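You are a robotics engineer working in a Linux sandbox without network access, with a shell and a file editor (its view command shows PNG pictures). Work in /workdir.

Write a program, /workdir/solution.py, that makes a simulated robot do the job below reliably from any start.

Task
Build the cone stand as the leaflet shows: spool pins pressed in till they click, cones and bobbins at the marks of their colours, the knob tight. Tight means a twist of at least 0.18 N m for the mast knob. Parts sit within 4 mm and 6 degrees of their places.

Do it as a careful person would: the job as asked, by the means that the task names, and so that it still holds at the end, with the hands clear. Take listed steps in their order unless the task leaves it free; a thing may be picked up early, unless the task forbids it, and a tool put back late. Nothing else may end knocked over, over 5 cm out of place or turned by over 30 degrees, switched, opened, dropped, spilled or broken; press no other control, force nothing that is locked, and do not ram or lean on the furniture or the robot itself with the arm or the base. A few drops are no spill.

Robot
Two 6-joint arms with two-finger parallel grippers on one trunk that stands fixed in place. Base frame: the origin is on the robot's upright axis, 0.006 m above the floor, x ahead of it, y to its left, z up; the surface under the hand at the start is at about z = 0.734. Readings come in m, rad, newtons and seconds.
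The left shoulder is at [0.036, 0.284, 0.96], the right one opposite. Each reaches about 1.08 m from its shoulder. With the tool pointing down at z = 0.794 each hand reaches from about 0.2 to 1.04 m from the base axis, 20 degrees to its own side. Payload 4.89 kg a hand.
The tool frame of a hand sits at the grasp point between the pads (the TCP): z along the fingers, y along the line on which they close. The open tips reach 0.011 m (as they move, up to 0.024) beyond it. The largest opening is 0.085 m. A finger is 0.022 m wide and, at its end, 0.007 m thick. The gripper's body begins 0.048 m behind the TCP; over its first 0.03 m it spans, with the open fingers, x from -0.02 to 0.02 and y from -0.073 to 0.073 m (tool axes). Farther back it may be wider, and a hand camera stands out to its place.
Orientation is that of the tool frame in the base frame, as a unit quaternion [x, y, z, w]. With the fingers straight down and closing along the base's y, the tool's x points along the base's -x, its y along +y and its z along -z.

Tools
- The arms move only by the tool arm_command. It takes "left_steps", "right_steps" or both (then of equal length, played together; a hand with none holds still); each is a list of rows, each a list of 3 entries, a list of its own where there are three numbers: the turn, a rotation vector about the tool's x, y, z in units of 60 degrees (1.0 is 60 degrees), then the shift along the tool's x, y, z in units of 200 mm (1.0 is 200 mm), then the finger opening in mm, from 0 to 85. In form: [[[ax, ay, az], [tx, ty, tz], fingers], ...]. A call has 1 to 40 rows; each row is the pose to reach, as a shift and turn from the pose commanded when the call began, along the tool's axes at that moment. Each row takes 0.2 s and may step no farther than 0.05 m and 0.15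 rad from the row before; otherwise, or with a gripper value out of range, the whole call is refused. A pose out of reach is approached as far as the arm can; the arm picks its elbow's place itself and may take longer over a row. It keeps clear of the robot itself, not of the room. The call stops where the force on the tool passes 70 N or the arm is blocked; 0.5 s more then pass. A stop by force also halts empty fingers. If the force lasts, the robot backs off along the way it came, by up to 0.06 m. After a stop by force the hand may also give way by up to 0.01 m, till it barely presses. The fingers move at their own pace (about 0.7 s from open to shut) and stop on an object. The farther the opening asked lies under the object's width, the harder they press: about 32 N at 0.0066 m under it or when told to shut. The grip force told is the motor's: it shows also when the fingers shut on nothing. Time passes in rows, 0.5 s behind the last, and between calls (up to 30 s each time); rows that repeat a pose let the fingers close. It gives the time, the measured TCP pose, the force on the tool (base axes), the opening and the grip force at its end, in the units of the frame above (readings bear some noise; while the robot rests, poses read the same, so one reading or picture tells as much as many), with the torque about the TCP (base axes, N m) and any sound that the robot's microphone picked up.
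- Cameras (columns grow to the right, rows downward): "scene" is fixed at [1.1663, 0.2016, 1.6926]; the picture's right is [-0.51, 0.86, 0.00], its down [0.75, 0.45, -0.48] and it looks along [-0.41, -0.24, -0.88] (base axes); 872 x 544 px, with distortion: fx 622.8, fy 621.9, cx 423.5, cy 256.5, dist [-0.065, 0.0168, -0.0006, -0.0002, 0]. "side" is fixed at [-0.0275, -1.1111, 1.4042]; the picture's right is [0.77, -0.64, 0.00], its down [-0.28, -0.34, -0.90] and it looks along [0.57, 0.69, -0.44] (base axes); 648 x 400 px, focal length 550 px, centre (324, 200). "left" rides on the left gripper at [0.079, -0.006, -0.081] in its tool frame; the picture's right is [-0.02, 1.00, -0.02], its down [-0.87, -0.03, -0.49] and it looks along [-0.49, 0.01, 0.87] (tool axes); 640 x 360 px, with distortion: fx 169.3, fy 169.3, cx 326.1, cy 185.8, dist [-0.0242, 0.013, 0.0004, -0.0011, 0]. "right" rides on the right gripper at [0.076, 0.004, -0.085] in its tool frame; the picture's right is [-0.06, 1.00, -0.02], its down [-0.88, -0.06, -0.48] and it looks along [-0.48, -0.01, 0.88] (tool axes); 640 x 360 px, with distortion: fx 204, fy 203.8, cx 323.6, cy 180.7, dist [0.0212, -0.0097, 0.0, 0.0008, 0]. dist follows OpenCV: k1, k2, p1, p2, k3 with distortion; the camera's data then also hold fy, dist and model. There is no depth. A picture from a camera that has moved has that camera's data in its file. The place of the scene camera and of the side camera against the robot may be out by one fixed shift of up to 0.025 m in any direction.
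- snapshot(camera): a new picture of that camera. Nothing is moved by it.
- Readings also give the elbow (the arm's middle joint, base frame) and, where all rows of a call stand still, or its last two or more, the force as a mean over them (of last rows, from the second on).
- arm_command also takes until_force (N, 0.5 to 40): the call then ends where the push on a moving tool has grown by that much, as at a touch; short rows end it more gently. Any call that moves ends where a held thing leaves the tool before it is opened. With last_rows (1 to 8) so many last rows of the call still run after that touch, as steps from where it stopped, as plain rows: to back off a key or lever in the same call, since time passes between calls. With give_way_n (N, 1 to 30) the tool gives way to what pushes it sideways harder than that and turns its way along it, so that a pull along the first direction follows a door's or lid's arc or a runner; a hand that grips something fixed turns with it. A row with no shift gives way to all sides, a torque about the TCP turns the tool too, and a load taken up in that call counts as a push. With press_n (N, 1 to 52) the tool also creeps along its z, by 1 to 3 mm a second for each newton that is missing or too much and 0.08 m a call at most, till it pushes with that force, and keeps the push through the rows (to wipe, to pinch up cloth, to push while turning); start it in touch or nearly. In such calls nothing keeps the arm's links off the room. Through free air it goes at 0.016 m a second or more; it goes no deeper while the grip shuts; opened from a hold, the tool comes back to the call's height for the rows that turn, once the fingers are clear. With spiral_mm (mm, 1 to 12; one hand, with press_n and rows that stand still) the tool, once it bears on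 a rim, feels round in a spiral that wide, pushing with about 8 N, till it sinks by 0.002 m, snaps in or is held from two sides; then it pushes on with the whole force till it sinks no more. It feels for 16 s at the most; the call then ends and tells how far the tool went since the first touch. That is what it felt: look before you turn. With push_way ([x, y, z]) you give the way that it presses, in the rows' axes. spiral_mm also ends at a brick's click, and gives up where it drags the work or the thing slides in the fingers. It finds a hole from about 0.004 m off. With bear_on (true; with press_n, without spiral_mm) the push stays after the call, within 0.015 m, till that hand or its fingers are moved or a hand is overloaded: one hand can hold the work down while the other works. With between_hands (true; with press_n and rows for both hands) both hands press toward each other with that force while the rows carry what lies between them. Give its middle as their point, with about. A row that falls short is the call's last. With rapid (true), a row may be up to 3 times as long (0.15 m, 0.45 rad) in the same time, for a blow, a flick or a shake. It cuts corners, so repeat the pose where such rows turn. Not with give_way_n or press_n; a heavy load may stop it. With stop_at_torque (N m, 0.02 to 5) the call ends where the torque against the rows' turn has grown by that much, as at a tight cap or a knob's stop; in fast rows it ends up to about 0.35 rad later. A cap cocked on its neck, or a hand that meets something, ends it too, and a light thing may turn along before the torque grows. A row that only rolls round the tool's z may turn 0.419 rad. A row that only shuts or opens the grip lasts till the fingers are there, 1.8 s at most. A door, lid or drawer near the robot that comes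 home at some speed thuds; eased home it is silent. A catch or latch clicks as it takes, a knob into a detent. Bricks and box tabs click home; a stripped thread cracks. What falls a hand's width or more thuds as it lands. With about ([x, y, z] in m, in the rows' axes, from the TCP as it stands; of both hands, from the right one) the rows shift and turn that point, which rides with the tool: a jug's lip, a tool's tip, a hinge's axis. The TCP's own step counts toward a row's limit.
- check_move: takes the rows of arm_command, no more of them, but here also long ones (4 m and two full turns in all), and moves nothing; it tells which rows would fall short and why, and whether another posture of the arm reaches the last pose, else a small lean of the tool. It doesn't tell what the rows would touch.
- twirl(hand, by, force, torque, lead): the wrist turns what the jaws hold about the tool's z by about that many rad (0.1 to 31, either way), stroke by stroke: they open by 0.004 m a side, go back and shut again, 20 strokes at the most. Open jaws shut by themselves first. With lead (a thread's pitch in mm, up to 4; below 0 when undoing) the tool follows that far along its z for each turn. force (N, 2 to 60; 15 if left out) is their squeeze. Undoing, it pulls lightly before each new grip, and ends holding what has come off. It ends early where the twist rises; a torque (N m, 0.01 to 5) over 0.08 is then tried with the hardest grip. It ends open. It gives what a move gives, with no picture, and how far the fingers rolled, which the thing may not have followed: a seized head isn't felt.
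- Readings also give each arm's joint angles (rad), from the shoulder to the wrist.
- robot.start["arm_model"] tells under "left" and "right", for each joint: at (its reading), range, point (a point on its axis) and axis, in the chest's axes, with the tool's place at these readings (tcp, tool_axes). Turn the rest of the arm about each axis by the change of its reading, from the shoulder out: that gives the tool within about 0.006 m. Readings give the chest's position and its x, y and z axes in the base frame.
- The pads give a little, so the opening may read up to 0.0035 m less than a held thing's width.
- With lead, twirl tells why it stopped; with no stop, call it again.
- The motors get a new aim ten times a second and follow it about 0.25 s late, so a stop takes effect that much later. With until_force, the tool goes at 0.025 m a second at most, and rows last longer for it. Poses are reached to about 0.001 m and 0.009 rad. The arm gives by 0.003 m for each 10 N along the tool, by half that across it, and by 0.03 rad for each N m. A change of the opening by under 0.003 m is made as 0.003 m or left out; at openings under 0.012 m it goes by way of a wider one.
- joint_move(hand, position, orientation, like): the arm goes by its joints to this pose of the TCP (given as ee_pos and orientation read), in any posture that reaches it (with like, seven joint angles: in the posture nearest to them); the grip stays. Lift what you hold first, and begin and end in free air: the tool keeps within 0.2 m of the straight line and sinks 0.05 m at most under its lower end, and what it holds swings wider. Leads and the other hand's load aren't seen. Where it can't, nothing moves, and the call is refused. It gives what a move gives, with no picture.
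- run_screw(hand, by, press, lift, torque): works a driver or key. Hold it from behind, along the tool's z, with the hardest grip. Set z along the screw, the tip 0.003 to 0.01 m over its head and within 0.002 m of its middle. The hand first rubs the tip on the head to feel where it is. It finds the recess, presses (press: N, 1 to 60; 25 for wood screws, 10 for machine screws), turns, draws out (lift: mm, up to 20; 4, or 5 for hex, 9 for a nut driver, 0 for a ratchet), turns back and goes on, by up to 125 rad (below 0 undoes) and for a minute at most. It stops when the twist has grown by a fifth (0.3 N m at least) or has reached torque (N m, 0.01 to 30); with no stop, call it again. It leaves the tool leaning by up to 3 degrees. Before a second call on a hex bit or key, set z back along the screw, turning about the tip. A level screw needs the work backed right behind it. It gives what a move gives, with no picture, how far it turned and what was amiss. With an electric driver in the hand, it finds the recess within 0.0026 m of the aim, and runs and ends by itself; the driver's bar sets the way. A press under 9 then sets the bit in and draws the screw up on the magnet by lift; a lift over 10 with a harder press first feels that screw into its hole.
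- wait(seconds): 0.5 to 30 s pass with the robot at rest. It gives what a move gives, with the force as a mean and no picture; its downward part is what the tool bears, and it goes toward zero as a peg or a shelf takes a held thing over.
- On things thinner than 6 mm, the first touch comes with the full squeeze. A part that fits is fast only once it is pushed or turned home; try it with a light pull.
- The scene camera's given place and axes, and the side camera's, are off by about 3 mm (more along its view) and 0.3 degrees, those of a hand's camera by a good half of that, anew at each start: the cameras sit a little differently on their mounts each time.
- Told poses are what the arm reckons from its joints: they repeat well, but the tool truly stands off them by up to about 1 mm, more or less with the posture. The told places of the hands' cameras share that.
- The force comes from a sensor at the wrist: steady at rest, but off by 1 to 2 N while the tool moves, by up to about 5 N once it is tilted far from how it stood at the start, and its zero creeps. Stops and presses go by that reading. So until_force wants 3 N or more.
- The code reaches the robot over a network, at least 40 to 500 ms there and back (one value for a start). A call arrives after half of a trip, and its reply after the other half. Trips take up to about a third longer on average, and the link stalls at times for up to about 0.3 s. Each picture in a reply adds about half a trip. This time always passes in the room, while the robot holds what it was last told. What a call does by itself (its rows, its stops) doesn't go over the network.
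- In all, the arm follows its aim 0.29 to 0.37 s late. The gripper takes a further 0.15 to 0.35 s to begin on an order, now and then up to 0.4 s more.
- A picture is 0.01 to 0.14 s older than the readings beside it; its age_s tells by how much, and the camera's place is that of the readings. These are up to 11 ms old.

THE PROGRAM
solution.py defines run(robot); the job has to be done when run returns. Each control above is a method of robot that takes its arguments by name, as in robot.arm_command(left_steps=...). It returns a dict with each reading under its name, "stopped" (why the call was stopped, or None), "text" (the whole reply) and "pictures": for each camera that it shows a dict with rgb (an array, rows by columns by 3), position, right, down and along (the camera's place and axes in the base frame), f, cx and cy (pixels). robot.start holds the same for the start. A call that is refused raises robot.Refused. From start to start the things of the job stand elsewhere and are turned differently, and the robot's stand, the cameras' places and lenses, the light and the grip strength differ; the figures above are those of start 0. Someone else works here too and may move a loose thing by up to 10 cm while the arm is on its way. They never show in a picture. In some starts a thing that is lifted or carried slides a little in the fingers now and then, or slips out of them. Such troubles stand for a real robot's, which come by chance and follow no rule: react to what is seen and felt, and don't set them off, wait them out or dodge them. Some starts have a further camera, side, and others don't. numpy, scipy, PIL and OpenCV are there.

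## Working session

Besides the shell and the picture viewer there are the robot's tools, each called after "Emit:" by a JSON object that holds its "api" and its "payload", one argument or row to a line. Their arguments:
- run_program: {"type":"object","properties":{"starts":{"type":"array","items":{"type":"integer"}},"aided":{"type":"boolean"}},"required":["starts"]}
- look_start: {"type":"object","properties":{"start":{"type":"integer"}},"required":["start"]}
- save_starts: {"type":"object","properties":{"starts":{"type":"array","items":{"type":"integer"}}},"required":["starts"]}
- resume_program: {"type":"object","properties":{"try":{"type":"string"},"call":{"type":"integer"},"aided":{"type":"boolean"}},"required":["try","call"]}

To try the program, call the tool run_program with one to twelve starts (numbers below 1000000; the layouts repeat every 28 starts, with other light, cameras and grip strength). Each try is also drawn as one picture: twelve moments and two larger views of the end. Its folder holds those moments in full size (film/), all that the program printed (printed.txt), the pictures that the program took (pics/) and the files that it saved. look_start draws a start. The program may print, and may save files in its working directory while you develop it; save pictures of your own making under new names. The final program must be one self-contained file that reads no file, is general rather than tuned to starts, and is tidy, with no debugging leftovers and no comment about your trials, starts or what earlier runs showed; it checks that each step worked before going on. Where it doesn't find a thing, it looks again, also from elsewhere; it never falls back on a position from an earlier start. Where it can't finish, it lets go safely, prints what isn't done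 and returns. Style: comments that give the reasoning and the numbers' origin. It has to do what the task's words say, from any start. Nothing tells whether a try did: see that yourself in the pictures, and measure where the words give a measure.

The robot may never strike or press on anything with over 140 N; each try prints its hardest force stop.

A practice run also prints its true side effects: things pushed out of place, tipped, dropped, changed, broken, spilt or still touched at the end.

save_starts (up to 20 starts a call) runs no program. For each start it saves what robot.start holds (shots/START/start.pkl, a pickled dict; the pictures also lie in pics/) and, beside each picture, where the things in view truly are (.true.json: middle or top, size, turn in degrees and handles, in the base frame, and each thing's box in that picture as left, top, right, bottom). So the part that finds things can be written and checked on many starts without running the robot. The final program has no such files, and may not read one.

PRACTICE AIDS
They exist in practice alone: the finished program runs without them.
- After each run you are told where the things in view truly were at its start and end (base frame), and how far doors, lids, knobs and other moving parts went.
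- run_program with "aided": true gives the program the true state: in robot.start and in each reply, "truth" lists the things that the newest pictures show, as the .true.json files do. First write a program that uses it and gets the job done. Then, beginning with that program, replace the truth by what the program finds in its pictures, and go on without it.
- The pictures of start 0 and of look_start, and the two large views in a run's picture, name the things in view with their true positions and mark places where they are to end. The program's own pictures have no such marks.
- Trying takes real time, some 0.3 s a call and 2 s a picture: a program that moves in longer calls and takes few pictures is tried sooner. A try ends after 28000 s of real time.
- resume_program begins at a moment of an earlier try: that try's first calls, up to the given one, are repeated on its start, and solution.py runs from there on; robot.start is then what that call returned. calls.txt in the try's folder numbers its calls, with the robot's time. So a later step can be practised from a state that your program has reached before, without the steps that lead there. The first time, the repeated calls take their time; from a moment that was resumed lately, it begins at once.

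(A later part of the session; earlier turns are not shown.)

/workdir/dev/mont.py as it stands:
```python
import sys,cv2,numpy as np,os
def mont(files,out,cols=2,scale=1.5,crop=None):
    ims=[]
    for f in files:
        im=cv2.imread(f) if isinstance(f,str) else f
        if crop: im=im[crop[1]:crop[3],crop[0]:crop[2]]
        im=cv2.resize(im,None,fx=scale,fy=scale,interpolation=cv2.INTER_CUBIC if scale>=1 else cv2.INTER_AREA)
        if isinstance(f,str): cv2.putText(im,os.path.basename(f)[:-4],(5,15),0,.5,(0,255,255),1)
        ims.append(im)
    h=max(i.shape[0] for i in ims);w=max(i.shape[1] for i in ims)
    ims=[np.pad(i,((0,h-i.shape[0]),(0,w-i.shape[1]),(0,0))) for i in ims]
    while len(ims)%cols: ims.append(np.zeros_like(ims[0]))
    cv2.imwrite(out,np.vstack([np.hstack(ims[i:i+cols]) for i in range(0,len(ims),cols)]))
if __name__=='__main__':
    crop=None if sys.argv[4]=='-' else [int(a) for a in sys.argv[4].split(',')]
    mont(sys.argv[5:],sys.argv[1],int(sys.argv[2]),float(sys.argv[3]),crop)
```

```bash
cd /workdir && cat dev/src/g_job.py
```

```text
# ---------------------------------------------------------------- the job

# For each kind, how far above its seat a part first meets what it goes onto or into, and how near
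# to the seat it has to get to count as threaded in (the knob then stands on its thread's start).
ENTRIES = {"bobbin": (21, 11), "pin": (16, 11), "holder": (59, 25), "cone": (55, 12), "mast": (30, 14),
           "bar": (25, 5), "knob": (13, 8.5)}
# A hand waits this far above a part or a seat's mouth while it looks.
HOVER = 28


class Seat:
    """Where a part belongs: at an offset on a base thing, or without a base on the table."""

    def __init__(self, kind, base, offset, scale=1.0, colour=None, yaw=0.0):
        self.kind, self.colour, self.base, self.yaw = kind, colour, base, yaw
        self.offset = scale * np.array(offset, float)
        self.depth, self.threaded = scale * np.array(ENTRIES[kind]) if base else (0, 10)
        self.part = None

    def frame(self, rise=0.0):
        """The part's frame when it is that far short of home."""
        base = self.base.frame if self.base else np.eye(4)
        return frame(apply(base, self.offset + rise * UP), (heading(base) + self.yaw) * UP)

    def takes(self, thing):
        return thing.kind == self.kind and self.colour in (None, thing.colour)


Move = namedtuple("Move", "cost arm part grip pose seat")


class Builder:
    def __init__(self, robot):
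        self.arms = [Arm(robot, "left"), Arm(robot, "right")]
        self.scene = Scene()
        self.seats = []
        self.marks = {}

    # ------------------------------------------------------------ getting about and looking

    def travel(self, arm, goal):
        """Takes a hand to a goal. Only one arm is ever out over the table."""
        for mover, aim in [(other, other.rest) for other in self.arms if other is not arm] + [(arm, goal)]:
            if mover is arm or norm(mover.pose[:3] - aim[:3]) > 20:
                if self.scene.things:
                    mover.move(route(Relief(self.scene), mover, aim))
                else:
                    above = raised(mover.pose, max(aim[2] - mover.pose[2], 0))
                    mover.move([*straight(mover.pose, above), *straight(above, aim), aim])

    def overview(self):
        """Pictures of the whole table from 280 mm up, well above the mast, the tallest thing there."""
        views = []
        for arm, tracks in zip(self.arms, ((400, 110), (-540, -200))):
            for y, row in zip(tracks, ((570, 720, 860), (860, 720, 570))):
                for x in row:
                    arm.opening = arm.opening if arm.held else 85
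                    self.travel(arm, arm.drawn_in(np.array([[x, y, 1020.0, 0, 0]]))[0])
                    views.append(arm.look())
        return views

    def look_round(self, arm, target, angles, distance):
        """Pictures of a place from several (yaw, lean) in degrees, reckoned from the arm's own direction."""
        relief, views = Relief(self.scene), []
        bearing = np.arctan2(*(target - arm.shoulder)[1::-1])
        for yaw, lean in angles:
            self.travel(arm, vantage(relief, arm, target, bearing + yaw * DEG, lean * DEG, distance))
            views.append(arm.look())
        return views

    def survey(self):
        scene = self.scene
        views = self.overview()
        scene.discover(views)
        self.find_lost()
        for arm in self.arms:
            views += self.look_round(arm, scene.foot.middle, ((130, -25), (70, 0), (0, 15), (-70, -20), (-130, 0)), 230)
        scene.calibrate(self.arms, views)
        self.marks = {"bobbin": scene.colours_of_marks(views, PEGS, 12.4, ("pink", "purple")),
                      "cone": scene.colours_of_marks(views, DOTS, 3, ("red", "yellow", "green", "blue"))}

    def nearest_arm(self, point):
        busy = [arm for arm in self.arms if arm.held]
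        return busy[0] if busy else min(self.arms, key=lambda arm: norm(point - arm.shoulder) + norm(point - arm.pose[:3]))

    def find_lost(self):
        """Looks for lost things round their last places, then all over the table."""
        scene = self.scene

        def lost():
            return [thing for thing in scene.things if thing.lost and (thing.local is not None or thing.kind in ENTRIES)]

        for thing in lost():
            if thing.lost and thing.local is not None:
                place = np.r_[thing.middle[:2], scene.table]
                views = self.look_round(self.nearest_arm(place), place, ((0, 0), (60, -12), (-60, 8)), 300)
                scene.find_lost(views, Sweep(views), everywhere=False)
        if any(thing.kind in (*ENTRIES, "foot") for thing in lost()):
            views = self.overview()
            scene.find_lost(views, Sweep(views), everywhere=True)
        for thing in lost():
            if thing.kind in (*ENTRIES, "foot"):
                raise Setback(f"the {thing} is not to be seen")
            # What is only in the way goes on being avoided where it was last seen.
            thing.lost = False

    def glance(self, arm):
        """A picture, with all that it shows brought up to date."""
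        view = arm.look()
        missed = [thing for thing in self.scene.refresh(view) if thing.alarms < 2]
        for thing in missed:
            thing.lost, thing.alarms = True, thing.alarms + 1
        return view

    def insist_on_known(self):
        for thing in self.scene.things:
            if thing.lost and thing.local is not None:
                raise Setback(f"the {thing} is not where it was")

    # ------------------------------------------------------------ choosing what to do

    def loose(self):
        seated = [seat.part for seat in self.seats]
        return [thing for thing in self.scene.known(seated) if thing.kind in ENTRIES]

    def hover_over(self, part):
        """A rise that takes the finger tips from any grip to HOVER above the part's top."""
        lowest = min(GRIP_CHOICES[part.kind][0]) * self.scene.scale
        return part.shape.height - lowest + HOVER

    def pickups(self, part):
        relief, grips = Relief(self.scene, [part]), grips_of(part.kind, self.scene.scale)
        return [stations(relief, arm, part.kind, grips, part.frame, self.hover_over(part)) for arm in self.arms]

    def deliveries(self, seat):
        """As pickups, for a part that is already in its seat, so that the fingers have room to let go."""
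        scene = copy.copy(self.scene)
        ghost = Thing(seat.kind, None, shapes_of(seat.kind, scene.scale)[0])
        ghost.frame = seat.frame()
        scene.things = [*scene.things, ghost]
        relief, grips = Relief(scene, [ghost, seat.base]), grips_of(seat.kind, scene.scale)
        return [stations(relief, arm, seat.kind, grips, seat.frame(), seat.depth + HOVER) for arm in self.arms]

    def best_move(self, part, pickups, seat, deliveries):
        grips, moves = grips_of(part.kind, self.scene.scale), []
        for arm, (fetch, poses), (bring, _) in zip(self.arms, pickups, deliveries):
            costs = fetch + bring + [grip.cost for grip in grips]
            moves.append(Move(costs.min(), arm, part, grips[costs.argmin()], poses[costs.argmin()], seat))
        return min(moves, key=lambda move: move.cost)

    def free_spots(self, part, near):
        """Clear places on the table for a part, within the ground that the kit was laid out on."""
        relief, spots = Relief(self.scene, [part]), []
        gaps = Relief.CELL * ndimage.distance_transform_edt(relief.maps[1] <= self.scene.table + 0.5)
        outline = part.shape.surface[::5]
        yaws = np.arange(0, PERIODS.get(part.kind, 1), 30) * DEG
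        for x, y, yaw in itertools.product(*map(np.arange, *self.ground, (25, 25)), yaws):
            gap = gaps[tuple(relief.cells(apply(frame((x, y, 0), yaw * UP), outline)).T)].min()
            if gap > 8 and x - abs(np.cos(yaw)) * part.shape.radius > self.ground[0, 0] - 40:
                spots.append((norm((x, y) - near[:2]) - 3 * min(gap, 60), x, y, yaw))
        chosen = []
        for _, x, y, yaw in sorted(spots):
            if all(norm(spot.offset[:2] - (x, y)) > 60 or spot.yaw != yaw for spot in chosen):
                chosen.append(Seat(part.kind, None, (x, y, self.scene.table), yaw=yaw))
        return chosen[:6]

    def choose(self, seats):
        """The next move towards filling these seats.

        The seat that is hardest to get at comes first, while its neighbours are empty. A part that
        no one grip serves for is set down where it can be taken anew, also by the other hand.
        """
        deliveries = {seat: self.deliveries(seat) for seat in seats}
        pickups = {part: self.pickups(part) for part in self.loose() if any(seat.takes(part) for seat in seats)}
        effort = [grip.cost for grip in grips_of(seats[0].kind, self.scene.scale)]
        for seat in sorted(seats, key=lambda seat: -min((costs + effort).min() for costs, _ in deliveries[seat])):
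            parts = [part for part in pickups if seat.takes(part)]
            moves = [self.best_move(part, pickups[part], seat, deliveries[seat]) for part in parts]
            if min(move.cost for move in moves) > 4 and seat.kind not in ("pin", "mast"):
                between = np.array([self.ground[0, 0] + 80, 0])
                for spot in self.free_spots(parts[0], between):
                    stop = self.deliveries(spot)
                    onward = self.best_move(parts[0], stop, seat, deliveries[seat]).cost + 2
                    first_legs = [self.best_move(part, pickups[part], spot, stop) for part in parts]
                    moves += [move._replace(cost=move.cost + onward) for move in first_legs]
            best = min(moves, key=lambda move: move.cost)
            if best.cost < BLOCKED:
                return best
        return self.clearing_move([part.middle for part in pickups] + [seat.frame()[:3, 3] for seat in seats])

    def clearing_move(self, places):
        """Takes the loose part that is nearest to one of these places out of the way."""
        def distance(part):
            return min(norm((part.middle - place)[:2]) or np.inf for place in places)

        for part in sorted(self.loose(), key=distance):
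            if distance(part) < 130 and part.kind not in ("pin", "mast"):
                pickups = self.pickups(part)
                moves = [self.best_move(part, pickups, spot, self.deliveries(spot)) for spot in self.free_spots(part, part.middle)
                         if min(norm((spot.offset - place)[:2]) for place in places) > 130]
                if moves and min(move.cost for move in moves) < BLOCKED:
                    return min(moves, key=lambda move: move.cost)
        raise Setback("no hand can get at the next part or its place")

    # ------------------------------------------------------------ picking and placing

    def pick(self, move):
        arm, part, grip, planned = move.arm, move.part, move.grip, move.part.frame
        rise = self.hover_over(part)
        arm.opening = min(arm.opening, grip.opening)
        self.travel(arm, raised(move.pose, rise))
        arm.fingers(grip.opening)
        view = self.glance(arm)
        seen = self.scene.sight(part, [view], 0.3 if part.parent else 1.5)
        part.lost |= seen.merit < GONE and not part.parent
        self.insist_on_known()
        part.frame = seen.frame
        pose = arm.unwound(tool_pose(part.frame @ inv(planned) @ tool_frame(move.pose)))
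        arm.settle(raised(pose, rise - HOVER + 10), 20 * UP)
        if arm.feel(pose[:3] - arm.pose[:3], 7):
            # A touch of the tips on the table in the last bit is no harm; they are eased off it.
            short = arm.pose[2] - pose[2]
            arm.slide((1.5 if short < 2 else rise - short) * UP)
            if short >= 2:
                part.lost = True
                raise Setback(f"the fingers met something {short:.0f} mm short of the {part}")
        arm.fingers(0)
        # The pads give, so the opening reads up to 3.5 mm under a held thing's width.
        if not -4 < arm.width - grip.width < 2.5:
            width, part.lost = arm.width, True
            arm.fingers(grip.opening)
            arm.slide(rise * UP)
            raise Setback(f"the fingers shut to {width:.0f} mm on the {part}, not to {grip.width:.0f}")
        # The pads centre and square the part; along them it stays where it was.
        off = apply(inv(arm.frame), pose[:3]) * (1, 0, 1)
        part.parent, part.local = arm, frame(off, (0, arm.pose[4] - pose[4], 0)) @ inv(grip.frame)
        arm.held, arm.grip = part, grip
        arm.slide(rise * UP)

    def check_grip(self, arm, view):
        """Sees how the held part sits. It can only slide along the pads or swing about the line between them."""
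        part, local = arm.held, arm.held.local
        pivot = frame((tip_length(arm.width) - PAD_DEPTH) * UP)

        def slid(values):
            return pivot @ frame(values[:3], (0, values[3], 0)) @ inv(pivot) @ local

        still, loose = (fit(part.shape, lambda values, _: view.tool @ slid(values), spread, [view], self.scene.blockers(part),
                            play=0.05) for spread in ((0.2, 0.3, 0.2, 0.005), (3, 0.3, 5, 0.08)))
        if loose.score > max(still.score + 0.08, GONE):
            part.local = slid(loose.values)
        elif still.score > GONE:
            part.local = slid(still.values)

    def holding_pose(self, arm, seat):
        """The best pose of the hand with its part in the seat, as the part sits in the fingers now."""
        grip = arm.grip._replace(frame=inv(arm.held.local))
        costs, poses = stations(Relief(self.scene, [seat.base]), arm, seat.kind, [grip], seat.frame(), seat.depth + HOVER)
        if costs[0] >= BLOCKED:
            raise Setback(f"the {arm.held} cannot be brought to its place as it is held")
        return poses[0]

    def place(self, arm, seat):
        part = arm.held
        spin = frame(turn=heading(inv(seat.frame()) @ tool_frame(self.holding_pose(arm, seat)) @ part.local) * UP)

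        def aim(rise):
            return arm.unwound(tool_pose(seat.frame(rise) @ spin @ inv(part.local), part.local[:3, 3]))

        # The bar runs from the fingers to the camera and would hide the mast's head, so it waits aside.
        waiting = aim(seat.depth + HOVER)
        if seat.base and part.kind == "bar":
            across = tool_axes(waiting)[:, 1]
            waiting = shifted(waiting, 22 * across * np.sign(across @ (arm.shoulder - waiting[:3])))
        self.travel(arm, waiting)
        view = self.glance(arm)
        self.check_grip(arm, view)
        self.insist_on_known()
        if seat.base and seat.base.parent:
            self.follow_lean(seat.base, view)
        arm.settle(aim(seat.depth + 9), part.local[:3, 3])
        self.thread_in(arm, seat)
        if seat.base and part.kind == "pin":
            self.press_pin(arm, seat)
        arm.held = None
        part.attach(seat.base, seat.frame(max(self.gap(arm, part, seat), 0) * (part.kind == "knob")) @ spin)
        arm.fingers(arm.grip.opening)
        arm.go(arm.drawn_in(raised(arm.pose, self.hover_over(part))[None])[0])
        if seat.base:
            self.confirm(seat, part, self.glance(arm))

    def follow_lean(self, post, view):
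        """A pin or the mast has a little play in its hole."""
        seen = self.scene.sight(post, [view], (0.2, 0.2, 0.2, 0.01, 0.015, 0.015))
        if seen.merit > FOUND and seen.share > 0.4:
            post.frame = seen.frame

    @staticmethod
    def gap(arm, part, seat):
        return part.frame[2, 3] - seat.frame()[2, 3]

    def thread_in(self, arm, seat):
        """Lowers the held part into its seat by feel; where it stops short, it tries again a little aside."""
        part, dodge = arm.held, np.zeros(3)
        # A sunflower pattern: each try is about 1 mm from the earlier ones, out to 3 mm.
        pattern = [0.75 * np.sqrt(k) * circle(1, 0, count=360)[137 * k % 360] for k in range(1, 17)]
        for _ in range(22):
            free = arm.force
            arm.feel(seat.frame(-4)[:3, 3] + dodge - part.frame[:3, 3], 5)
            gap = self.gap(arm, part, seat)
            if gap < seat.threaded:
                return
            # A chamfer or a round tip pushes the part towards the middle; a flat rim tells nothing.
            push = (arm.force - free) * (1, 1, 0)
            if norm(push) > 1.2 and norm(dodge) < 4:
                dodge = dodge + 0.6 * unit(push)
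            elif pattern:
                dodge = pattern.pop(0)
            else:
                break
            arm.slide(2.5 * UP)
            arm.slide((seat.frame(gap)[:3, 3] + dodge - part.frame[:3, 3]) * (1, 1, 0))
        arm.slide((seat.depth + HOVER - gap) * UP)
        raise Setback(f"the {part} stops {gap:.0f} mm short of its seat")

    def press_pin(self, arm, seat):
        clicked = "snap" in str(arm.reading.get("heard"))
        for force in (16, 28):
            if not clicked:
                arm.feel(-(max(self.gap(arm, arm.held, seat), 0) + 0.4 * force + 2) * UP, force)
                clicked = "snap" in str(arm.reading.get("heard"))
        seat.clicked = clicked

    def confirm(self, seat, part, view):
        """Checks in a picture that a part is down in its seat."""
        seen = self.scene.sight(part, [view], (0.5, 0.5, 3, 0.01, 0.01, 0.01))
        seat.part = part
        if part.kind in ("pin", "mast"):
            self.follow_lean(part, view)

    # ------------------------------------------------------------ the leaflet's steps

    def fill(self, seats):
        self.seats += seats
        setbacks, move = 0, None
        while not all(seat.part for seat in seats):
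            try:
                self.find_lost()
                if not (move and move.arm.held):
                    move = self.choose([seat for seat in seats if not seat.part])
                    self.pick(move)
                self.place(move.arm, move.seat)
            except Setback as setback:
                print("Setback:", setback)
                setbacks += 1
                if setbacks > 3 + len(seats):
                    raise

    def seats_for(self, kind):
        scene, scale = self.scene, self.scene.scale
        placed = {kind: [seat.part for seat in self.seats if seat.kind == kind] for kind in ("pin", "mast")}
        if kind == "bobbin":
            return [Seat(kind, scene.foot, (*at, PLATE_TOP), scale, colour) for at, colour in zip(PEGS, self.marks[kind])]
        if kind == "pin":
            return [Seat(kind, scene.foot, (*at, PLATE_TOP), scale) for at in BOSSES]
        if kind == "holder":
            return [Seat(kind, pin, (0, 0, BOSS_TOP - PLATE_TOP), scale) for pin in placed["pin"]]
        if kind == "cone":
            return [Seat(kind, pin, (0, 0, BOSS_TOP + 4 - PLATE_TOP), scale, colour)
                    for pin, colour in zip(placed["pin"], self.marks[kind])]
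        if kind == "mast":
            return [Seat(kind, scene.foot, (*SOCKET, PLATE_TOP), scale)]
        return [Seat(kind, placed["mast"][0], (0, 0, MAST_SHOULDER + 12 * (kind == "knob")), scale)]

    def build(self):
        self.survey()
        places = np.array([part.middle[:2] for part in self.loose()])
        self.ground = np.array([places.min(0), places.max(0)])
        for kind in ENTRIES:
            self.fill(self.seats_for(kind))
        self.travel(self.arms[0], self.arms[0].rest)


def run(robot):
    Builder(robot).build()
```

```bash
cd /workdir && cat dev/wrap.py dev/lib.py /tmp/t9.py; cat dev/m2.py | head -60
```

```text
# ======== development wrapper (not part of the final program)
import pickle, time, os, traceback, resource
np.set_printoptions(precision=2, suppress=True, linewidth=200)
_LOG = None; _N = [0]; _REC = []; _T = [0.0]; _TRUTH = [[]]
def _log(*a):
    if _LOG: print('[%d %.0fs]' % (_N[0], _T[0]), *a, file=_LOG, flush=True)
class _Robot:
    def __init__(s, r): s.r = r; s.start = r.start; s.Refused = r.Refused
    def __getattr__(s, name):
        def call(**kw):
            _N[0] += 1; o = getattr(s.r, name)(**kw); _T[0] = o.get('time_s', _T[0]); _TRUTH[0] = o.get('truth') or _TRUTH[0]
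            _REC.append((_N[0], name, kw, {**o, 'pictures': {c: {k: v for k, v in p.items() if k != 'rgb'} for c, p in o['pictures'].items()}}))
            opt = {k: v for k, v in kw.items() if 'steps' not in k}
            if name != 'snapshot' and (opt or o['stopped'] or o.get('heard')):
                sd = 'left' if 'left_steps' in kw else 'right'
                _log('  cmd', opt, (o['stopped'] or '-')[-110:][:45], o.get('heard') or '', 'z', o[sd + '_ee_pos'][2], 'F', o[sd + '_force'], 'Tz', o[sd + '_torque'][2], 'w', o[sd + '_gripper_width'])
            return o
        return call
_NAMES = dict(foot='foot', bar='bar', pin='pin', holder='holder', cone='thread cone', mast='mast', bobbin='bobbin', knob='knob')
def _terr(t, pose=None):
    m = apply(t.frame if pose is None else pose, t.shape.height / 2 * UP)
    d = [(m - 1e3 * np.array(u['centre']), u['tilt']) for u in _TRUTH[0] if _NAMES.get(t.kind, '?') in u['name']]
    if not d: return ''
    e, tl = min(d, key=lambda e: norm(e[0])); return 'ERR %s tilt %s' % (e.round(1), tl)
def _hook(cls, name, after=None, before=None):
    f = getattr(cls, name)
    def g(*a, **k):
        c = before(*a, **k) if before else None
        r = f(*a, **k)
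        if after: after(r, c, *a, **k)
        return r
    setattr(cls, name, g)
_fit = fit; _FITS = []
def fit(*a, **k):
    m = _fit(*a, **k); _FITS.append(m); del _FITS[:-6]; return m
_SEEN = []
def _ms(m): return '%s s%.2f sh%.2f' % (m.values, m.score, m.share)
_hook(Scene, 'sight', lambda r, c, s, t, *a, **k: _SEEN.append((t, r, None if t.local is None else r.frame[:3, 3] - t.frame[:3, 3])))
def _clear(*a, **k): _SEEN.clear()
_hook(Scene, 'refresh', lambda r, c, s, v: _log('  refresh', *['%s %d/%d/%.1f' % (t.kind[:3], 100 * x.merit, 100 * x.share, norm(d)) for t, x, d in _SEEN if x.share > .2], 'foot', _terr(s.foot), *['MISSED %s' % t for t in r]), _clear)
def _all(r, c, s, *a, **k): _log('things', *['%s %s;' % (t, 'LOST' if t.lost else _terr(t)[4:] or t.frame[:3, 3].round()) for t in s.things if c is None or t in c], 'cpu %.0f' % time.process_time())
_hook(Scene, 'find_lost', _all, lambda s, *a, **k: [t for t in s.things if t.lost])
def _cal(r, c, s, arms, v):
    _log('CAL table %.1f scale %.4f' % (s.table, s.scale), *[(a.camera_error[:3, 3], 1e3 * Rotation.from_matrix(a.camera_error[:3, :3]).as_rotvec(), a.pad_error[:3, 3]) for a in arms]); _all(r, None, s)
_hook(Scene, 'calibrate', _cal)
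def _state(b):
    T = b.scene.things; ix = lambda t: T.index(t) if t in T else None
    return dict(scene={k: v for k, v in vars(b.scene).items() if k not in ('things', 'foot')}, b={k: v for k, v in vars(b).items() if k not in ('arms', 'scene', 'seats')},
        things=[{**vars(t), 'parent': ix(t.parent), 'shape': shapes_of(t.kind, b.scene.scale).index(t.shape)} for t in T],
        seats=[{**vars(s), 'base': ix(s.base), 'part': ix(s.part)} for s in b.seats],
        arms=[dict(pad_error=a.pad_error, camera_error=a.camera_error, opening=a.opening, reading={**a.reading, 'pictures': {}}) for a in b.arms])
def _restore(b, d):
    vars(b.scene).update(d['scene']); vars(b).update(d['b']); T = b.scene.things = [Thing.__new__(Thing) for _ in d['things']]; b.scene.foot = T[0]; g = lambda i: None if i is None else T[i]
    for t, e in zip(T, d['things']): vars(t).update(e, parent=g(e['parent']), shape=shapes_of(e['kind'], b.scene.scale)[e['shape']])
    b.seats = [Seat.__new__(Seat) for _ in d['seats']]
    for s, e in zip(b.seats, d['seats']): vars(s).update(e, base=g(e['base']), part=g(e['part']))
    for a, e in zip(b.arms, d['arms']): vars(a).update(e)
_STATES = {}
def _keep(b, *a, **k): _STATES[_N[0]] = copy.deepcopy(_state(b))
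_hook(Builder, 'choose', lambda m, c, b, s: _log('MOVE %s %s cost %.1f yaw %.0f lean %.0f grip %s -> %s %s cpu %.0f' % (m.arm.side, m.part, m.cost, m.pose[3] / DEG, m.pose[4] / DEG, m.grip.frame[:3, 3].round(), m.seat.base, m.seat.frame()[:3, 3].round(), time.process_time())), _keep)
_hook(Builder, 'pick', lambda r, c, b, m: _log('  picked w %.1f of %.1f merit %.2f' % (m.arm.width, m.grip.width, _SEEN[-1][1].merit), _terr(m.part, _SEEN[-1][1].frame)))
_hook(Builder, 'check_grip', lambda r, c, b, a, v: _log('  grip', *map(_ms, _FITS[-2:]), _terr(a.held)))
_hook(Arm, 'settle', lambda r, c, a, p, q: _log('  settle n', _N[0] - c, (apply(a.frame, q) - apply(tool_frame(p), q)).round(2)) if _N[0] - c > 2 else 0, lambda *a: _N[0])
_hook(Builder, 'thread_in', lambda r, c, b, a, s: _log('  THREAD %s calls %d gap %.1f' % (s.kind, _N[0] - c, a.held.frame[2, 3] - s.frame()[2, 3])), lambda *a: _N[0])
_hook(Builder, 'confirm', lambda r, c, b, s, p, v: _log('  confirm', p, *['m%.2f sh%.2f %s t%.1f' % (x.merit, x.share, d, tilt(x.frame) / DEG) for t, x, d in _SEEN], _terr(p)), _clear)
_init = Setback.__init__
Setback.__init__ = lambda s, *a: (_init(s, *a), _log('SETBACK', *a))[0]
_run = run
def run(robot):
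    global _LOG
    _LOG = open('log.txt', 'w'); t0 = time.time(); _log(os.getcwd(), os.cpu_count(), os.path.exists('/workdir/dev'))
    try: _run(_Robot(robot))
    except Exception: print(traceback.format_exc()[-900:]); _log(traceback.format_exc())
    finally:
        _log('END cpu %.0f real %.0f rss %d' % (time.process_time(), time.time() - t0, resource.getrusage(0).ru_maxrss / 1e3))
        pickle.dump(dict(start=robot.start, rec=_REC, states=_STATES), open('rec.pkl', 'wb'))
import sys,glob,pickle,time
sys.path.insert(0,'/workdir/dev')
for _f in sorted(glob.glob('/workdir/dev/src/*.py')): exec(compile(open(_f).read(),_f,'exec'))
from mont import mont
np.set_printoptions(precision=2,suppress=True,linewidth=170)
def rawview(p,side=None):
    C=np.eye(4);C[:3,:3]=Rotation.from_matrix(np.array([p['right'],p['down'],p['along']]).T).as_matrix();C[:3,3]=np.array(p['position'])*1e3
    return View(p,C,side)
def overlay(v,items,size=None,gamma=.7,pad=12,blockers=()):
    U=[Trace(sh,lambda x,vv:T,np.zeros(1),v,blockers).pixels for sh,T in items]
    im=(255*(v.rgb[:,:,::-1]/255)**gamma).astype(np.uint8);A=np.vstack(U) if U else np.zeros((0,2))
    if size and len(A): lo=A.min(0)-pad;hi=A.max(0)+pad;k=min(np.array(size)/(hi-lo));lo=(lo+hi)/2-np.array(size)/2/k
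    else: lo=np.zeros(2);k=size[0]/v.size[0] if size else 1;size=size or tuple(v.size)
    im=cv2.warpAffine(im,np.array([[k,0,-k*lo[0]],[0,k,-k*lo[1]]]),tuple(int(a) for a in size),flags=cv2.INTER_CUBIC)
    for u in (A-lo)*k:
        x,y=int(round(u[0])),int(round(u[1]))
        if k>1.5: cv2.circle(im,(x,y),1,(0,255,255),-1)
        elif 0<=x<size[0] and 0<=y<size[1]: im[y,x]=(0,0,255)
    return im
def old(s,tags=('survey',)):
    P=pickle.load(open(f'/workdir/runs/006_start{s}/pics.pkl','rb'));V=[];T=[]
    for tag,cam,p,o,tr in P:
        if tag in tags and cam!='scene':
            V.append(View(p,told_camera(p),cam,[x.moved(told_tool(o,cam)) for x in finger_solids(o[cam+'_gripper_width']*1e3)]))
        if tag=='survey':
            for t in tr:
                if not any(u['name']==t['name'] and norm(np.array(u['centre'])-t['centre'])<.003 for u in T): T.append(t)
    return V,T
NAMES=dict(foot='foot',bar='bar',pin='pin',holder='holder',cone='thread cone',mast='mast',bobbin='bobbin')
def terr(t,T):
    d=[norm(t.middle[:2]-1e3*np.array(u['centre'][:2])) for u in T if NAMES.get(t.kind,'?') in u['name']]
    return min(d) if d else -1
def report(S,V,T):
    out=[]
    for t in S.things:
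        if t.lost: out.append(f'{t}:LOST');continue
        b=S.blockers(t);sc=fit(t.shape,lambda x,v:nudged(t.frame,x),(.01,.01),V,b,0).score if len(t.shape.lines) else 0
        out.append('%s %d/%d:%.0f'%(t.kind[:3],sc*100,100*likeness(t.shape,t.frame,t.colour,V,b),terr(t,T)))
    return ' '.join(out).replace('/100','').replace(':-1','')
exec(open('/workdir/dev/lib.py').read())
class R: pass
for s in (39,52):
    V,T=old(s);r=R();r.start=pickle.load(open(f'shots/{s%28}/start.pkl','rb'));B=Builder(r);t0=time.time();B.scene.discover(V);print(s,round(time.time()-t0),[str(t) for t in B.scene.things if t.lost],max(terr(t,T) for t in B.scene.known() if t.kind!='pin'))
    S=B.scene;B.marks={"bobbin": S.colours_of_marks(V, PEGS, 12.4, ("pink", "purple")),"cone": S.colours_of_marks(V, DOTS, 3, ("red", "yellow", "green", "blue"))};print(B.marks)
    pl=np.array([p.middle[:2] for p in B.loose()]);B.ground=np.array([pl.min(0),pl.max(0)])
    for kind in ENTRIES:
        seats=B.seats_for(kind);B.seats+=seats
        while not all(x.part for x in seats):
            t0=time.time();m=B.choose([x for x in seats if not x.part]);t1=time.time();rt=route(Relief(S),m.arm,raised(m.pose,60))
            print('%s %s c%.1f y%.0f l%.0f %s t%.1f/%.1f n%d'%(m.arm.side[0],m.part,m.cost,m.pose[3]/DEG,m.pose[4]/DEG,m.seat.base or m.seat.offset[:2],t1-t0,time.time()-t1,len(rt)),end=' | ')
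            m.part.attach(m.seat.base,m.seat.frame());m.seat.part=m.part
        print()
import pickle,cv2,numpy as np,json,glob
def truth(s):
    T=[]
    for f in glob.glob(f'shots/{s}/pics/*.true.json'):
        for t in json.load(open(f))['things']:
            if not any(u['name']==t['name'] and np.linalg.norm(np.array(u['centre'])-t['centre'])<.003 for u in T): T.append(t)
    return T
if __name__=='__main__':
  from collections import defaultdict
  D=defaultdict(list)
  for s in range(28):
    for t in truth(s): D[t['name']].append((s,t))
  for n in D:
    C=np.array([t['centre'] for s,t in D[n]]);S=np.array([t['size'] for s,t in D[n]])
    print(n,len(C),C.min(0),C.max(0),S.min(0),S.max(0), set(t['tilt'] for s,t in D[n]), set(k for s,t in D[n] for k in t))
  for n in ['cone stand foot','thread guide bar','guide mast']:
    print(n)
    for s,t in D[n]: print(s,t['centre'],t['size'],t['yaw'],t['tilt'],t['foot_top_z'])
```

Emit:
{"api": "run_program", "payload": {
  "starts": [33,39,28],
  "aided": true
}}

```text
start 33: the program ran to its end; ended at 64 s after 27 calls; force stops 0; side effects: none; picture: runs/007_start33/film.png
truly, at the start (base frame, m): cone stand foot middle [0.831, -0.01, 0.764], turned -108.0 degrees; cone holder middle [0.683, -0.166, 0.759], turned -79.0 degrees; thread cone middle [0.77, 0.2, 0.791], turned 150.0 degrees; cone holder middle [0.991, -0.264, 0.759], turned -22.0 degrees; thread cone middle [0.898, 0.273, 0.791], turned -81.0 degrees; cone holder middle [0.979, -0.095, 0.759], turned -114.0 degrees; thread cone middle [0.672, 0.259, 0.791], turned -79.0 degrees; cone holder middle [0.712, -0.304, 0.759], turned 128.0 degrees; thread cone middle [0.827, 0.281, 0.791], turned -72.0 degrees; wound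 bobbin middle [0.703, 0.002, 0.748], turned 53.0 degrees; wound bobbin middle [0.701, 0.046, 0.748], turned 16.0 degrees; guide mast middle [0.794, -0.376, 0.839], turned 38.0 degrees; thread guide bar middle [0.905, 0.436, 0.75], turned -16.0 degrees; spool pin middle [0.92, -0.277, 0.783], turned 153.0 degrees; spool pin middle [0.89, -0.301, 0.783], turned -121.0 degrees; spool pin middle [0.86, -0.324, 0.783], turned -128.0 degrees
truly, at the end (base frame, m): cone stand foot middle [0.831, -0.01, 0.764], turned -108.0 degrees; cone holder middle [0.683, -0.166, 0.759], turned -79.0 degrees; thread cone middle [0.77, 0.2, 0.791], turned 150.0 degrees; cone holder middle [0.991, -0.264, 0.759], turned -22.0 degrees; thread cone middle [0.898, 0.273, 0.791], turned -81.0 degrees; cone holder middle [0.979, -0.095, 0.759], turned -114.0 degrees; thread cone middle [0.672, 0.259, 0.791], turned -79.0 degrees; cone holder middle [0.712, -0.304, 0.759], turned 128.0 degrees; thread cone middle [0.827, 0.281, 0.791], turned -72.0 degrees; wound bobbin middle [0.703, 0.002, 0.748], turned 53.0 degrees; wound bobbin middle [0.701, 0.046, 0.748], turned 16.0 degrees; guide mast middle [0.794, -0.376, 0.839], turned 38.0 degrees; thread guide bar middle [0.905, 0.436, 0.75], turned -16.0 degrees; spool pin middle [0.92, -0.277, 0.783], turned 153.0 degrees; spool pin middle [0.89, -0.301, 0.783], turned -121.0 degrees; spool pin middle [0.86, -0.324, 0.783], turned -128.0 degrees
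File "solution.py", line 1604, in build
    self.survey()
    ~~~~~~~~~~~^^
  File "solution.py", line 1305, in survey
    views += self.look_round(arm, scene.foot.middle, ((130, -25), (70, 0), (0, 15), (-70, -20), (-130, 0)), 230)
             ~~~~~~~~~~~~~~~^^^^^^^^^^^^^^^^^^^^^^^^^^^^^^^^^^^^^^^^^^^^^^^^^^^^^^^^^^^^^^^^^^^^^^^^^^^^^^^^^^^^
  File "solution.py", line 1295, in look_round
    self.travel(arm, vantage(relief, arm, target, bearing + yaw * DEG, lean * DEG, distance))
    ~~~~~~~~~~~^^^^^^^^^^^^^^^^^^^^^^^^^^^^^^^^^^^^^^^^^^^^^^^^^^^^^^^^^^^^^^^^^^^^^^^^^^^^^^
  File "solution.py", line 1274, in travel
    mover.move(route(Relief(self.scene), mover, aim))
               ~~~~~^^^^^^^^^^^^^^^^^^^^^^^^^^^^^^^^
  File "solution.py", line 1163, in route
    raise Setback(f"there is no clear way for the {arm.side} hand")
<run_path>.Setback: there is no clear way for the left hand

start 39: the program ran to its end; ended at 79 s after 27 calls; force stops 0; side effects: none; picture: runs/007_start39/film.png
truly, at the start (base frame, m): cone stand foot middle [0.848, -0.207, 0.76], turned -83.0 degrees; cone holder middle [0.686, -0.38, 0.756], turned 76.0 degrees; thread cone middle [0.895, 0.043, 0.789], turned -3.0 degrees; cone holder middle [0.725, -0.543, 0.756], turned 35.0 degrees; thread cone middle [0.617, -0.048, 0.789], turned -97.0 degrees; cone holder middle [1.002, -0.507, 0.756], turned 155.0 degrees; thread cone middle [0.659, 0.126, 0.789], turned -137.0 degrees; cone holder middle [0.713, -0.683, 0.756], turned 168.0 degrees; thread cone middle [0.779, 0.143, 0.789], turned -82.0 degrees; wound bobbin middle [0.596, -0.397, 0.744], turned 64.0 degrees; wound bobbin middle [0.794, -0.007, 0.744], turned -28.0 degrees; guide mast middle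 [0.881, -0.582, 0.839], turned 97.0 degrees; thread guide bar middle [0.98, 0.221, 0.744], turned 136.0 degrees; spool pin middle [0.854, -0.408, 0.781], turned 152.0 degrees; spool pin middle [0.864, -0.447, 0.781], turned -141.0 degrees; spool pin middle [0.875, -0.486, 0.781], turned -159.0 degrees
truly, at the end (base frame, m): cone stand foot middle [0.848, -0.207, 0.76], turned -83.0 degrees; cone holder middle [0.686, -0.38, 0.756], turned 76.0 degrees; thread cone middle [0.895, 0.043, 0.789], turned -3.0 degrees; cone holder middle [0.725, -0.543, 0.756], turned 35.0 degrees; thread cone middle [0.617, -0.048, 0.789], turned -97.0 degrees; cone holder middle [1.002, -0.507, 0.756], turned 155.0 degrees; thread cone middle [0.659, 0.126, 0.789], turned -137.0 degrees; cone holder middle [0.713, -0.683, 0.756], turned 168.0 degrees; thread cone middle [0.779, 0.143, 0.789], turned -82.0 degrees; wound bobbin middle [0.596, -0.397, 0.744], turned 64.0 degrees; wound bobbin middle [0.794, -0.007, 0.744], turned -28.0 degrees; guide mast middle [0.881, -0.582, 0.839], turned 97.0 degrees; thread guide bar middle [0.98, 0.221, 0.744], turned 136.0 degrees; spool pin middle [0.854, -0.408, 0.781], turned 152.0 degrees; spool pin middle [0.864, -0.447, 0.781], turned -141.0 degrees; spool pin middle [0.875, -0.486, 0.781], turned -159.0 degrees
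File "solution.py", line 1604, in build
    self.survey()
    ~~~~~~~~~~~^^
  File "solution.py", line 1305, in survey
    views += self.look_round(arm, scene.foot.middle, ((130, -25), (70, 0), (0, 15), (-70, -20), (-130, 0)), 230)
             ~~~~~~~~~~~~~~~^^^^^^^^^^^^^^^^^^^^^^^^^^^^^^^^^^^^^^^^^^^^^^^^^^^^^^^^^^^^^^^^^^^^^^^^^^^^^^^^^^^^
  File "solution.py", line 1295, in look_round
    self.travel(arm, vantage(relief, arm, target, bearing + yaw * DEG, lean * DEG, distance))
    ~~~~~~~~~~~^^^^^^^^^^^^^^^^^^^^^^^^^^^^^^^^^^^^^^^^^^^^^^^^^^^^^^^^^^^^^^^^^^^^^^^^^^^^^^
  File "solution.py", line 1274, in travel
    mover.move(route(Relief(self.scene), mover, aim))
               ~~~~~^^^^^^^^^^^^^^^^^^^^^^^^^^^^^^^^
  File "solution.py", line 1163, in route
    raise Setback(f"there is no clear way for the {arm.side} hand")
<run_path>.Setback: there is no clear way for the left hand

start 28: the program ran to its end; ended at 77 s after 27 calls; force stops 0; side effects: none; picture: runs/007_start28/film.png
truly, at the start (base frame, m): cone stand foot middle [0.803, -0.164, 0.756], turned -95.0 degrees; cone holder middle [0.779, -0.457, 0.751], turned -19.0 degrees; thread cone middle [0.668, 0.127, 0.783], turned -106.0 degrees; cone holder middle [0.637, -0.622, 0.751], turned 174.0 degrees; thread cone middle [0.927, 0.086, 0.783], turned -22.0 degrees; cone holder middle [0.674, -0.481, 0.751], turned -158.0 degrees; thread cone middle [0.77, 0.043, 0.783], turned 77.0 degrees; cone holder middle [0.588, -0.565, 0.751], turned 91.0 degrees; thread cone middle [0.799, 0.113, 0.783], turned 127.0 degrees; wound bobbin middle [0.638, 0.015, 0.74], turned 163.0 degrees; wound bobbin middle [0.603, -0.369, 0.74], turned 0.0 degrees; guide mast middle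 [0.855, -0.598, 0.832], turned 98.0 degrees; thread guide bar middle [0.763, 0.262, 0.753], turned 14.0 degrees; spool pin middle [0.86, -0.443, 0.776], turned 105.0 degrees; spool pin middle [0.863, -0.482, 0.776], turned 72.0 degrees; spool pin middle [0.866, -0.521, 0.776], turned 53.0 degrees
truly, at the end (base frame, m): cone stand foot middle [0.803, -0.164, 0.756], turned -95.0 degrees; cone holder middle [0.779, -0.457, 0.751], turned -19.0 degrees; thread cone middle [0.668, 0.127, 0.783], turned -106.0 degrees; cone holder middle [0.637, -0.622, 0.751], turned 174.0 degrees; thread cone middle [0.927, 0.086, 0.783], turned -22.0 degrees; cone holder middle [0.674, -0.481, 0.751], turned -158.0 degrees; thread cone middle [0.77, 0.043, 0.783], turned 77.0 degrees; cone holder middle [0.588, -0.565, 0.751], turned 91.0 degrees; thread cone middle [0.799, 0.113, 0.783], turned 127.0 degrees; wound bobbin middle [0.638, 0.015, 0.74], turned 163.0 degrees; wound bobbin middle [0.603, -0.369, 0.74], turned 0.0 degrees; guide mast middle [0.855, -0.598, 0.832], turned 98.0 degrees; thread guide bar middle [0.763, 0.262, 0.753], turned 14.0 degrees; spool pin middle [0.86, -0.443, 0.776], turned 105.0 degrees; spool pin middle [0.863, -0.482, 0.776], turned 72.0 degrees; spool pin middle [0.866, -0.521, 0.776], turned 53.0 degrees
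File "solution.py", line 1604, in build
    self.survey()
    ~~~~~~~~~~~^^
  File "solution.py", line 1305, in survey
    views += self.look_round(arm, scene.foot.middle, ((130, -25), (70, 0), (0, 15), (-70, -20), (-130, 0)), 230)
             ~~~~~~~~~~~~~~~^^^^^^^^^^^^^^^^^^^^^^^^^^^^^^^^^^^^^^^^^^^^^^^^^^^^^^^^^^^^^^^^^^^^^^^^^^^^^^^^^^^^
  File "solution.py", line 1295, in look_round
    self.travel(arm, vantage(relief, arm, target, bearing + yaw * DEG, lean * DEG, distance))
    ~~~~~~~~~~~^^^^^^^^^^^^^^^^^^^^^^^^^^^^^^^^^^^^^^^^^^^^^^^^^^^^^^^^^^^^^^^^^^^^^^^^^^^^^^
  File "solution.py", line 1274, in travel
    mover.move(route(Relief(self.scene), mover, aim))
               ~~~~~^^^^^^^^^^^^^^^^^^^^^^^^^^^^^^^^
  File "solution.py", line 1163, in route
    raise Setback(f"there is no clear way for the {arm.side} hand")
<run_path>.Setback: there is no clear way for the left hand
```

```bash
cd /workdir && for s in 33 39 28; do grep -v '^ \|^$' runs/007_start$s/log.txt | cut -c1-900; done; ls runs/007_start33 runs/007_start33/pics; cat runs/007_start33/calls.txt | cut -c1-150 | head -30
```

```text
[0 0s] /workdir/runs/007_start33 2 True
[26 31s] things leaflet [1106. -100.  744.]; rack [ 852. -326.  744.]; mast [-3.9  2.2  0.3] tilt 0; pin [-34.2 -22.9   1.5] tilt 0; pin [-4.   0.8  1.5] tilt 0; pin [-3.9  1.6  1.5] tilt 0; pin [-3.7  1.3  1.5] tilt 0; red cone [ 0.  -2.2  0.6] tilt 0; yellow cone [-0.6 -2.   0.6] tilt 0; green cone [-0.4 -1.1  0.6] tilt 0; blue cone [-0.1 -2.4  0.6] tilt 0; bar [-1.1 -1.6  1.3] tilt 2; cradle [763. 392. 744.]; holder [-3.9  1.4  1.4] tilt 0; holder [-4.3  1.6  1.5] tilt 0; holder [-5.3  1.4  1.5] tilt 0; holder [-4.7  1.   1.5] tilt 0; knob [735. 143. 744.]; pink bobbin [-1.8 -0.2  1.4] tilt 0; purple bobbin [-1.2 -1.3  1.4] tilt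 0; carton [1132.  500.  744.]; cpu 64
[27 64s] SETBACK there is no clear way for the left hand
[27 64s] Traceback (most recent call last):
<run_path>.Setback: there is no clear way for the left hand
[27 64s] END cpu 64 real 112 rss 381
[0 0s] /workdir/runs/007_start39 2 True
[26 45s] things leaflet [ 987. -172.  738.]; rack [ 875. -489.  738.]; mast [-1.2  2.  -0.9] tilt 0; pin [  8.8 -36.5  -0.2] tilt 0; pin [-1.7  2.3 -0.2] tilt 0; pin [-1.3  2.1 -0.2] tilt 0; pin [-1.8  1.9 -0.2] tilt 0; red cone [-0.4  1.2 -0.6] tilt 0; yellow cone [ 1.1  1.  -0.6] tilt 0; green cone [ 0.8 -1.5 -0.6] tilt 0; blue cone [-0.6  0.7 -0.6] tilt 0; bar [-1.2  0.4  0.4] tilt 0; cradle [739. 249. 738.]; holder [-2.   0.7 -0.3] tilt 0; holder [-1.9  0.8 -0.3] tilt 0; holder [-1.4  1.6 -0.3] tilt 0; holder [-0.7  1.  -0.3] tilt 0; knob [ 663. -168.  738.]; pink bobbin [-1.1  1.5  0.1] tilt 0; purple bobbin [-0.4  1.6  0.1] tilt 0; carton [1216.  354.  738.]; cpu 69
[27 79s] SETBACK there is no clear way for the left hand
[27 79s] Traceback (most recent call last):
<run_path>.Setback: there is no clear way for the left hand
[27 79s] END cpu 70 real 125 rss 385
[0 0s] /workdir/runs/007_start28 2 True
[26 43s] things leaflet [ 997. -159.  730.]; rack [ 867. -527.  730.]; mast [ 0.4 -2.1 -4.7] tilt 0; pin [  3.8 -40.3  -4.4] tilt 0; pin [ 0.8 -1.4 -4.4] tilt 0; pin [ 0.8 -1.5 -4.4] tilt 0; pin [ 0.8 -1.7 -4.4] tilt 0; red cone [ 2.   0.4 -4.1] tilt 0; yellow cone [ 1.4  0.6 -4.1] tilt 0; green cone [ 1.9  0.3 -4.1] tilt 0; blue cone [ 2.1  0.4 -4.1] tilt 0; bar [ 2.2  0.1 -4.5] tilt 0; cradle [769. 263. 730.]; holder [-1.4 -2.9 -3.7] tilt 0; holder [-1.1 -2.7 -3.7] tilt 0; holder [ 0.2 -1.4 -3.7] tilt 0; holder [ 1.4 -0.9 -3.7] tilt 0; knob [ 631. -175.  730.]; pink bobbin [ 1.4  1.  -3.9] tilt 0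; purple bobbin [ 1.   0.7 -4. ] tilt 0; carton [1124.  312.  730.]; cpu 81
[27 77s] SETBACK there is no clear way for the left hand
[27 77s] Traceback (most recent call last):
<run_path>.Setback: there is no clear way for the left hand
[27 77s] END cpu 81 real 142 rss 384
runs/007_start33:
calls.txt
film
film.png
log.txt
pics
printed.txt
rec.pkl
solution.py

runs/007_start33/pics:
000_left.json
000_left.png
000_right.json
000_right.png
000_scene.json
000_scene.png
000_side.json
000_side.png
003_left.json
003_left.png
006_left.json
006_left.png
008_left.json
008_left.png
010_left.json
010_left.png
013_left.json
013_left.png
015_left.json
015_left.png
019_right.json
019_right.png
021_right.json
021_right.png
024_right.json
024_right.png
026_right.json
026_right.png
028_right.json
028_right.png
031_right.json
031_right.png
1 2.7 s arm_command
2 4.4 s arm_command
3 4.5 s snapshot
4 6.4 s arm_command
5 6.5 s snapshot
6 8.4 s arm_command
7 8.5 s snapshot
8 11.2 s arm_command
9 11.3 s snapshot
10 13.2 s arm_command
11 13.3 s snapshot
12 15.2 s arm_command
13 15.3 s snapshot
14 18.2 s arm_command
15 20.3 s arm_command
16 20.4 s snapshot
17 22.3 s arm_command
18 22.4 s snapshot
19 24.4 s arm_command
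20 24.4 s snapshot
21 27.4 s arm_command
22 27.4 s snapshot
23 29.4 s arm_command
24 29.4 s snapshot
25 31.4 s arm_command
26 31.4 s snapshot
27 64.4 s arm_command
```

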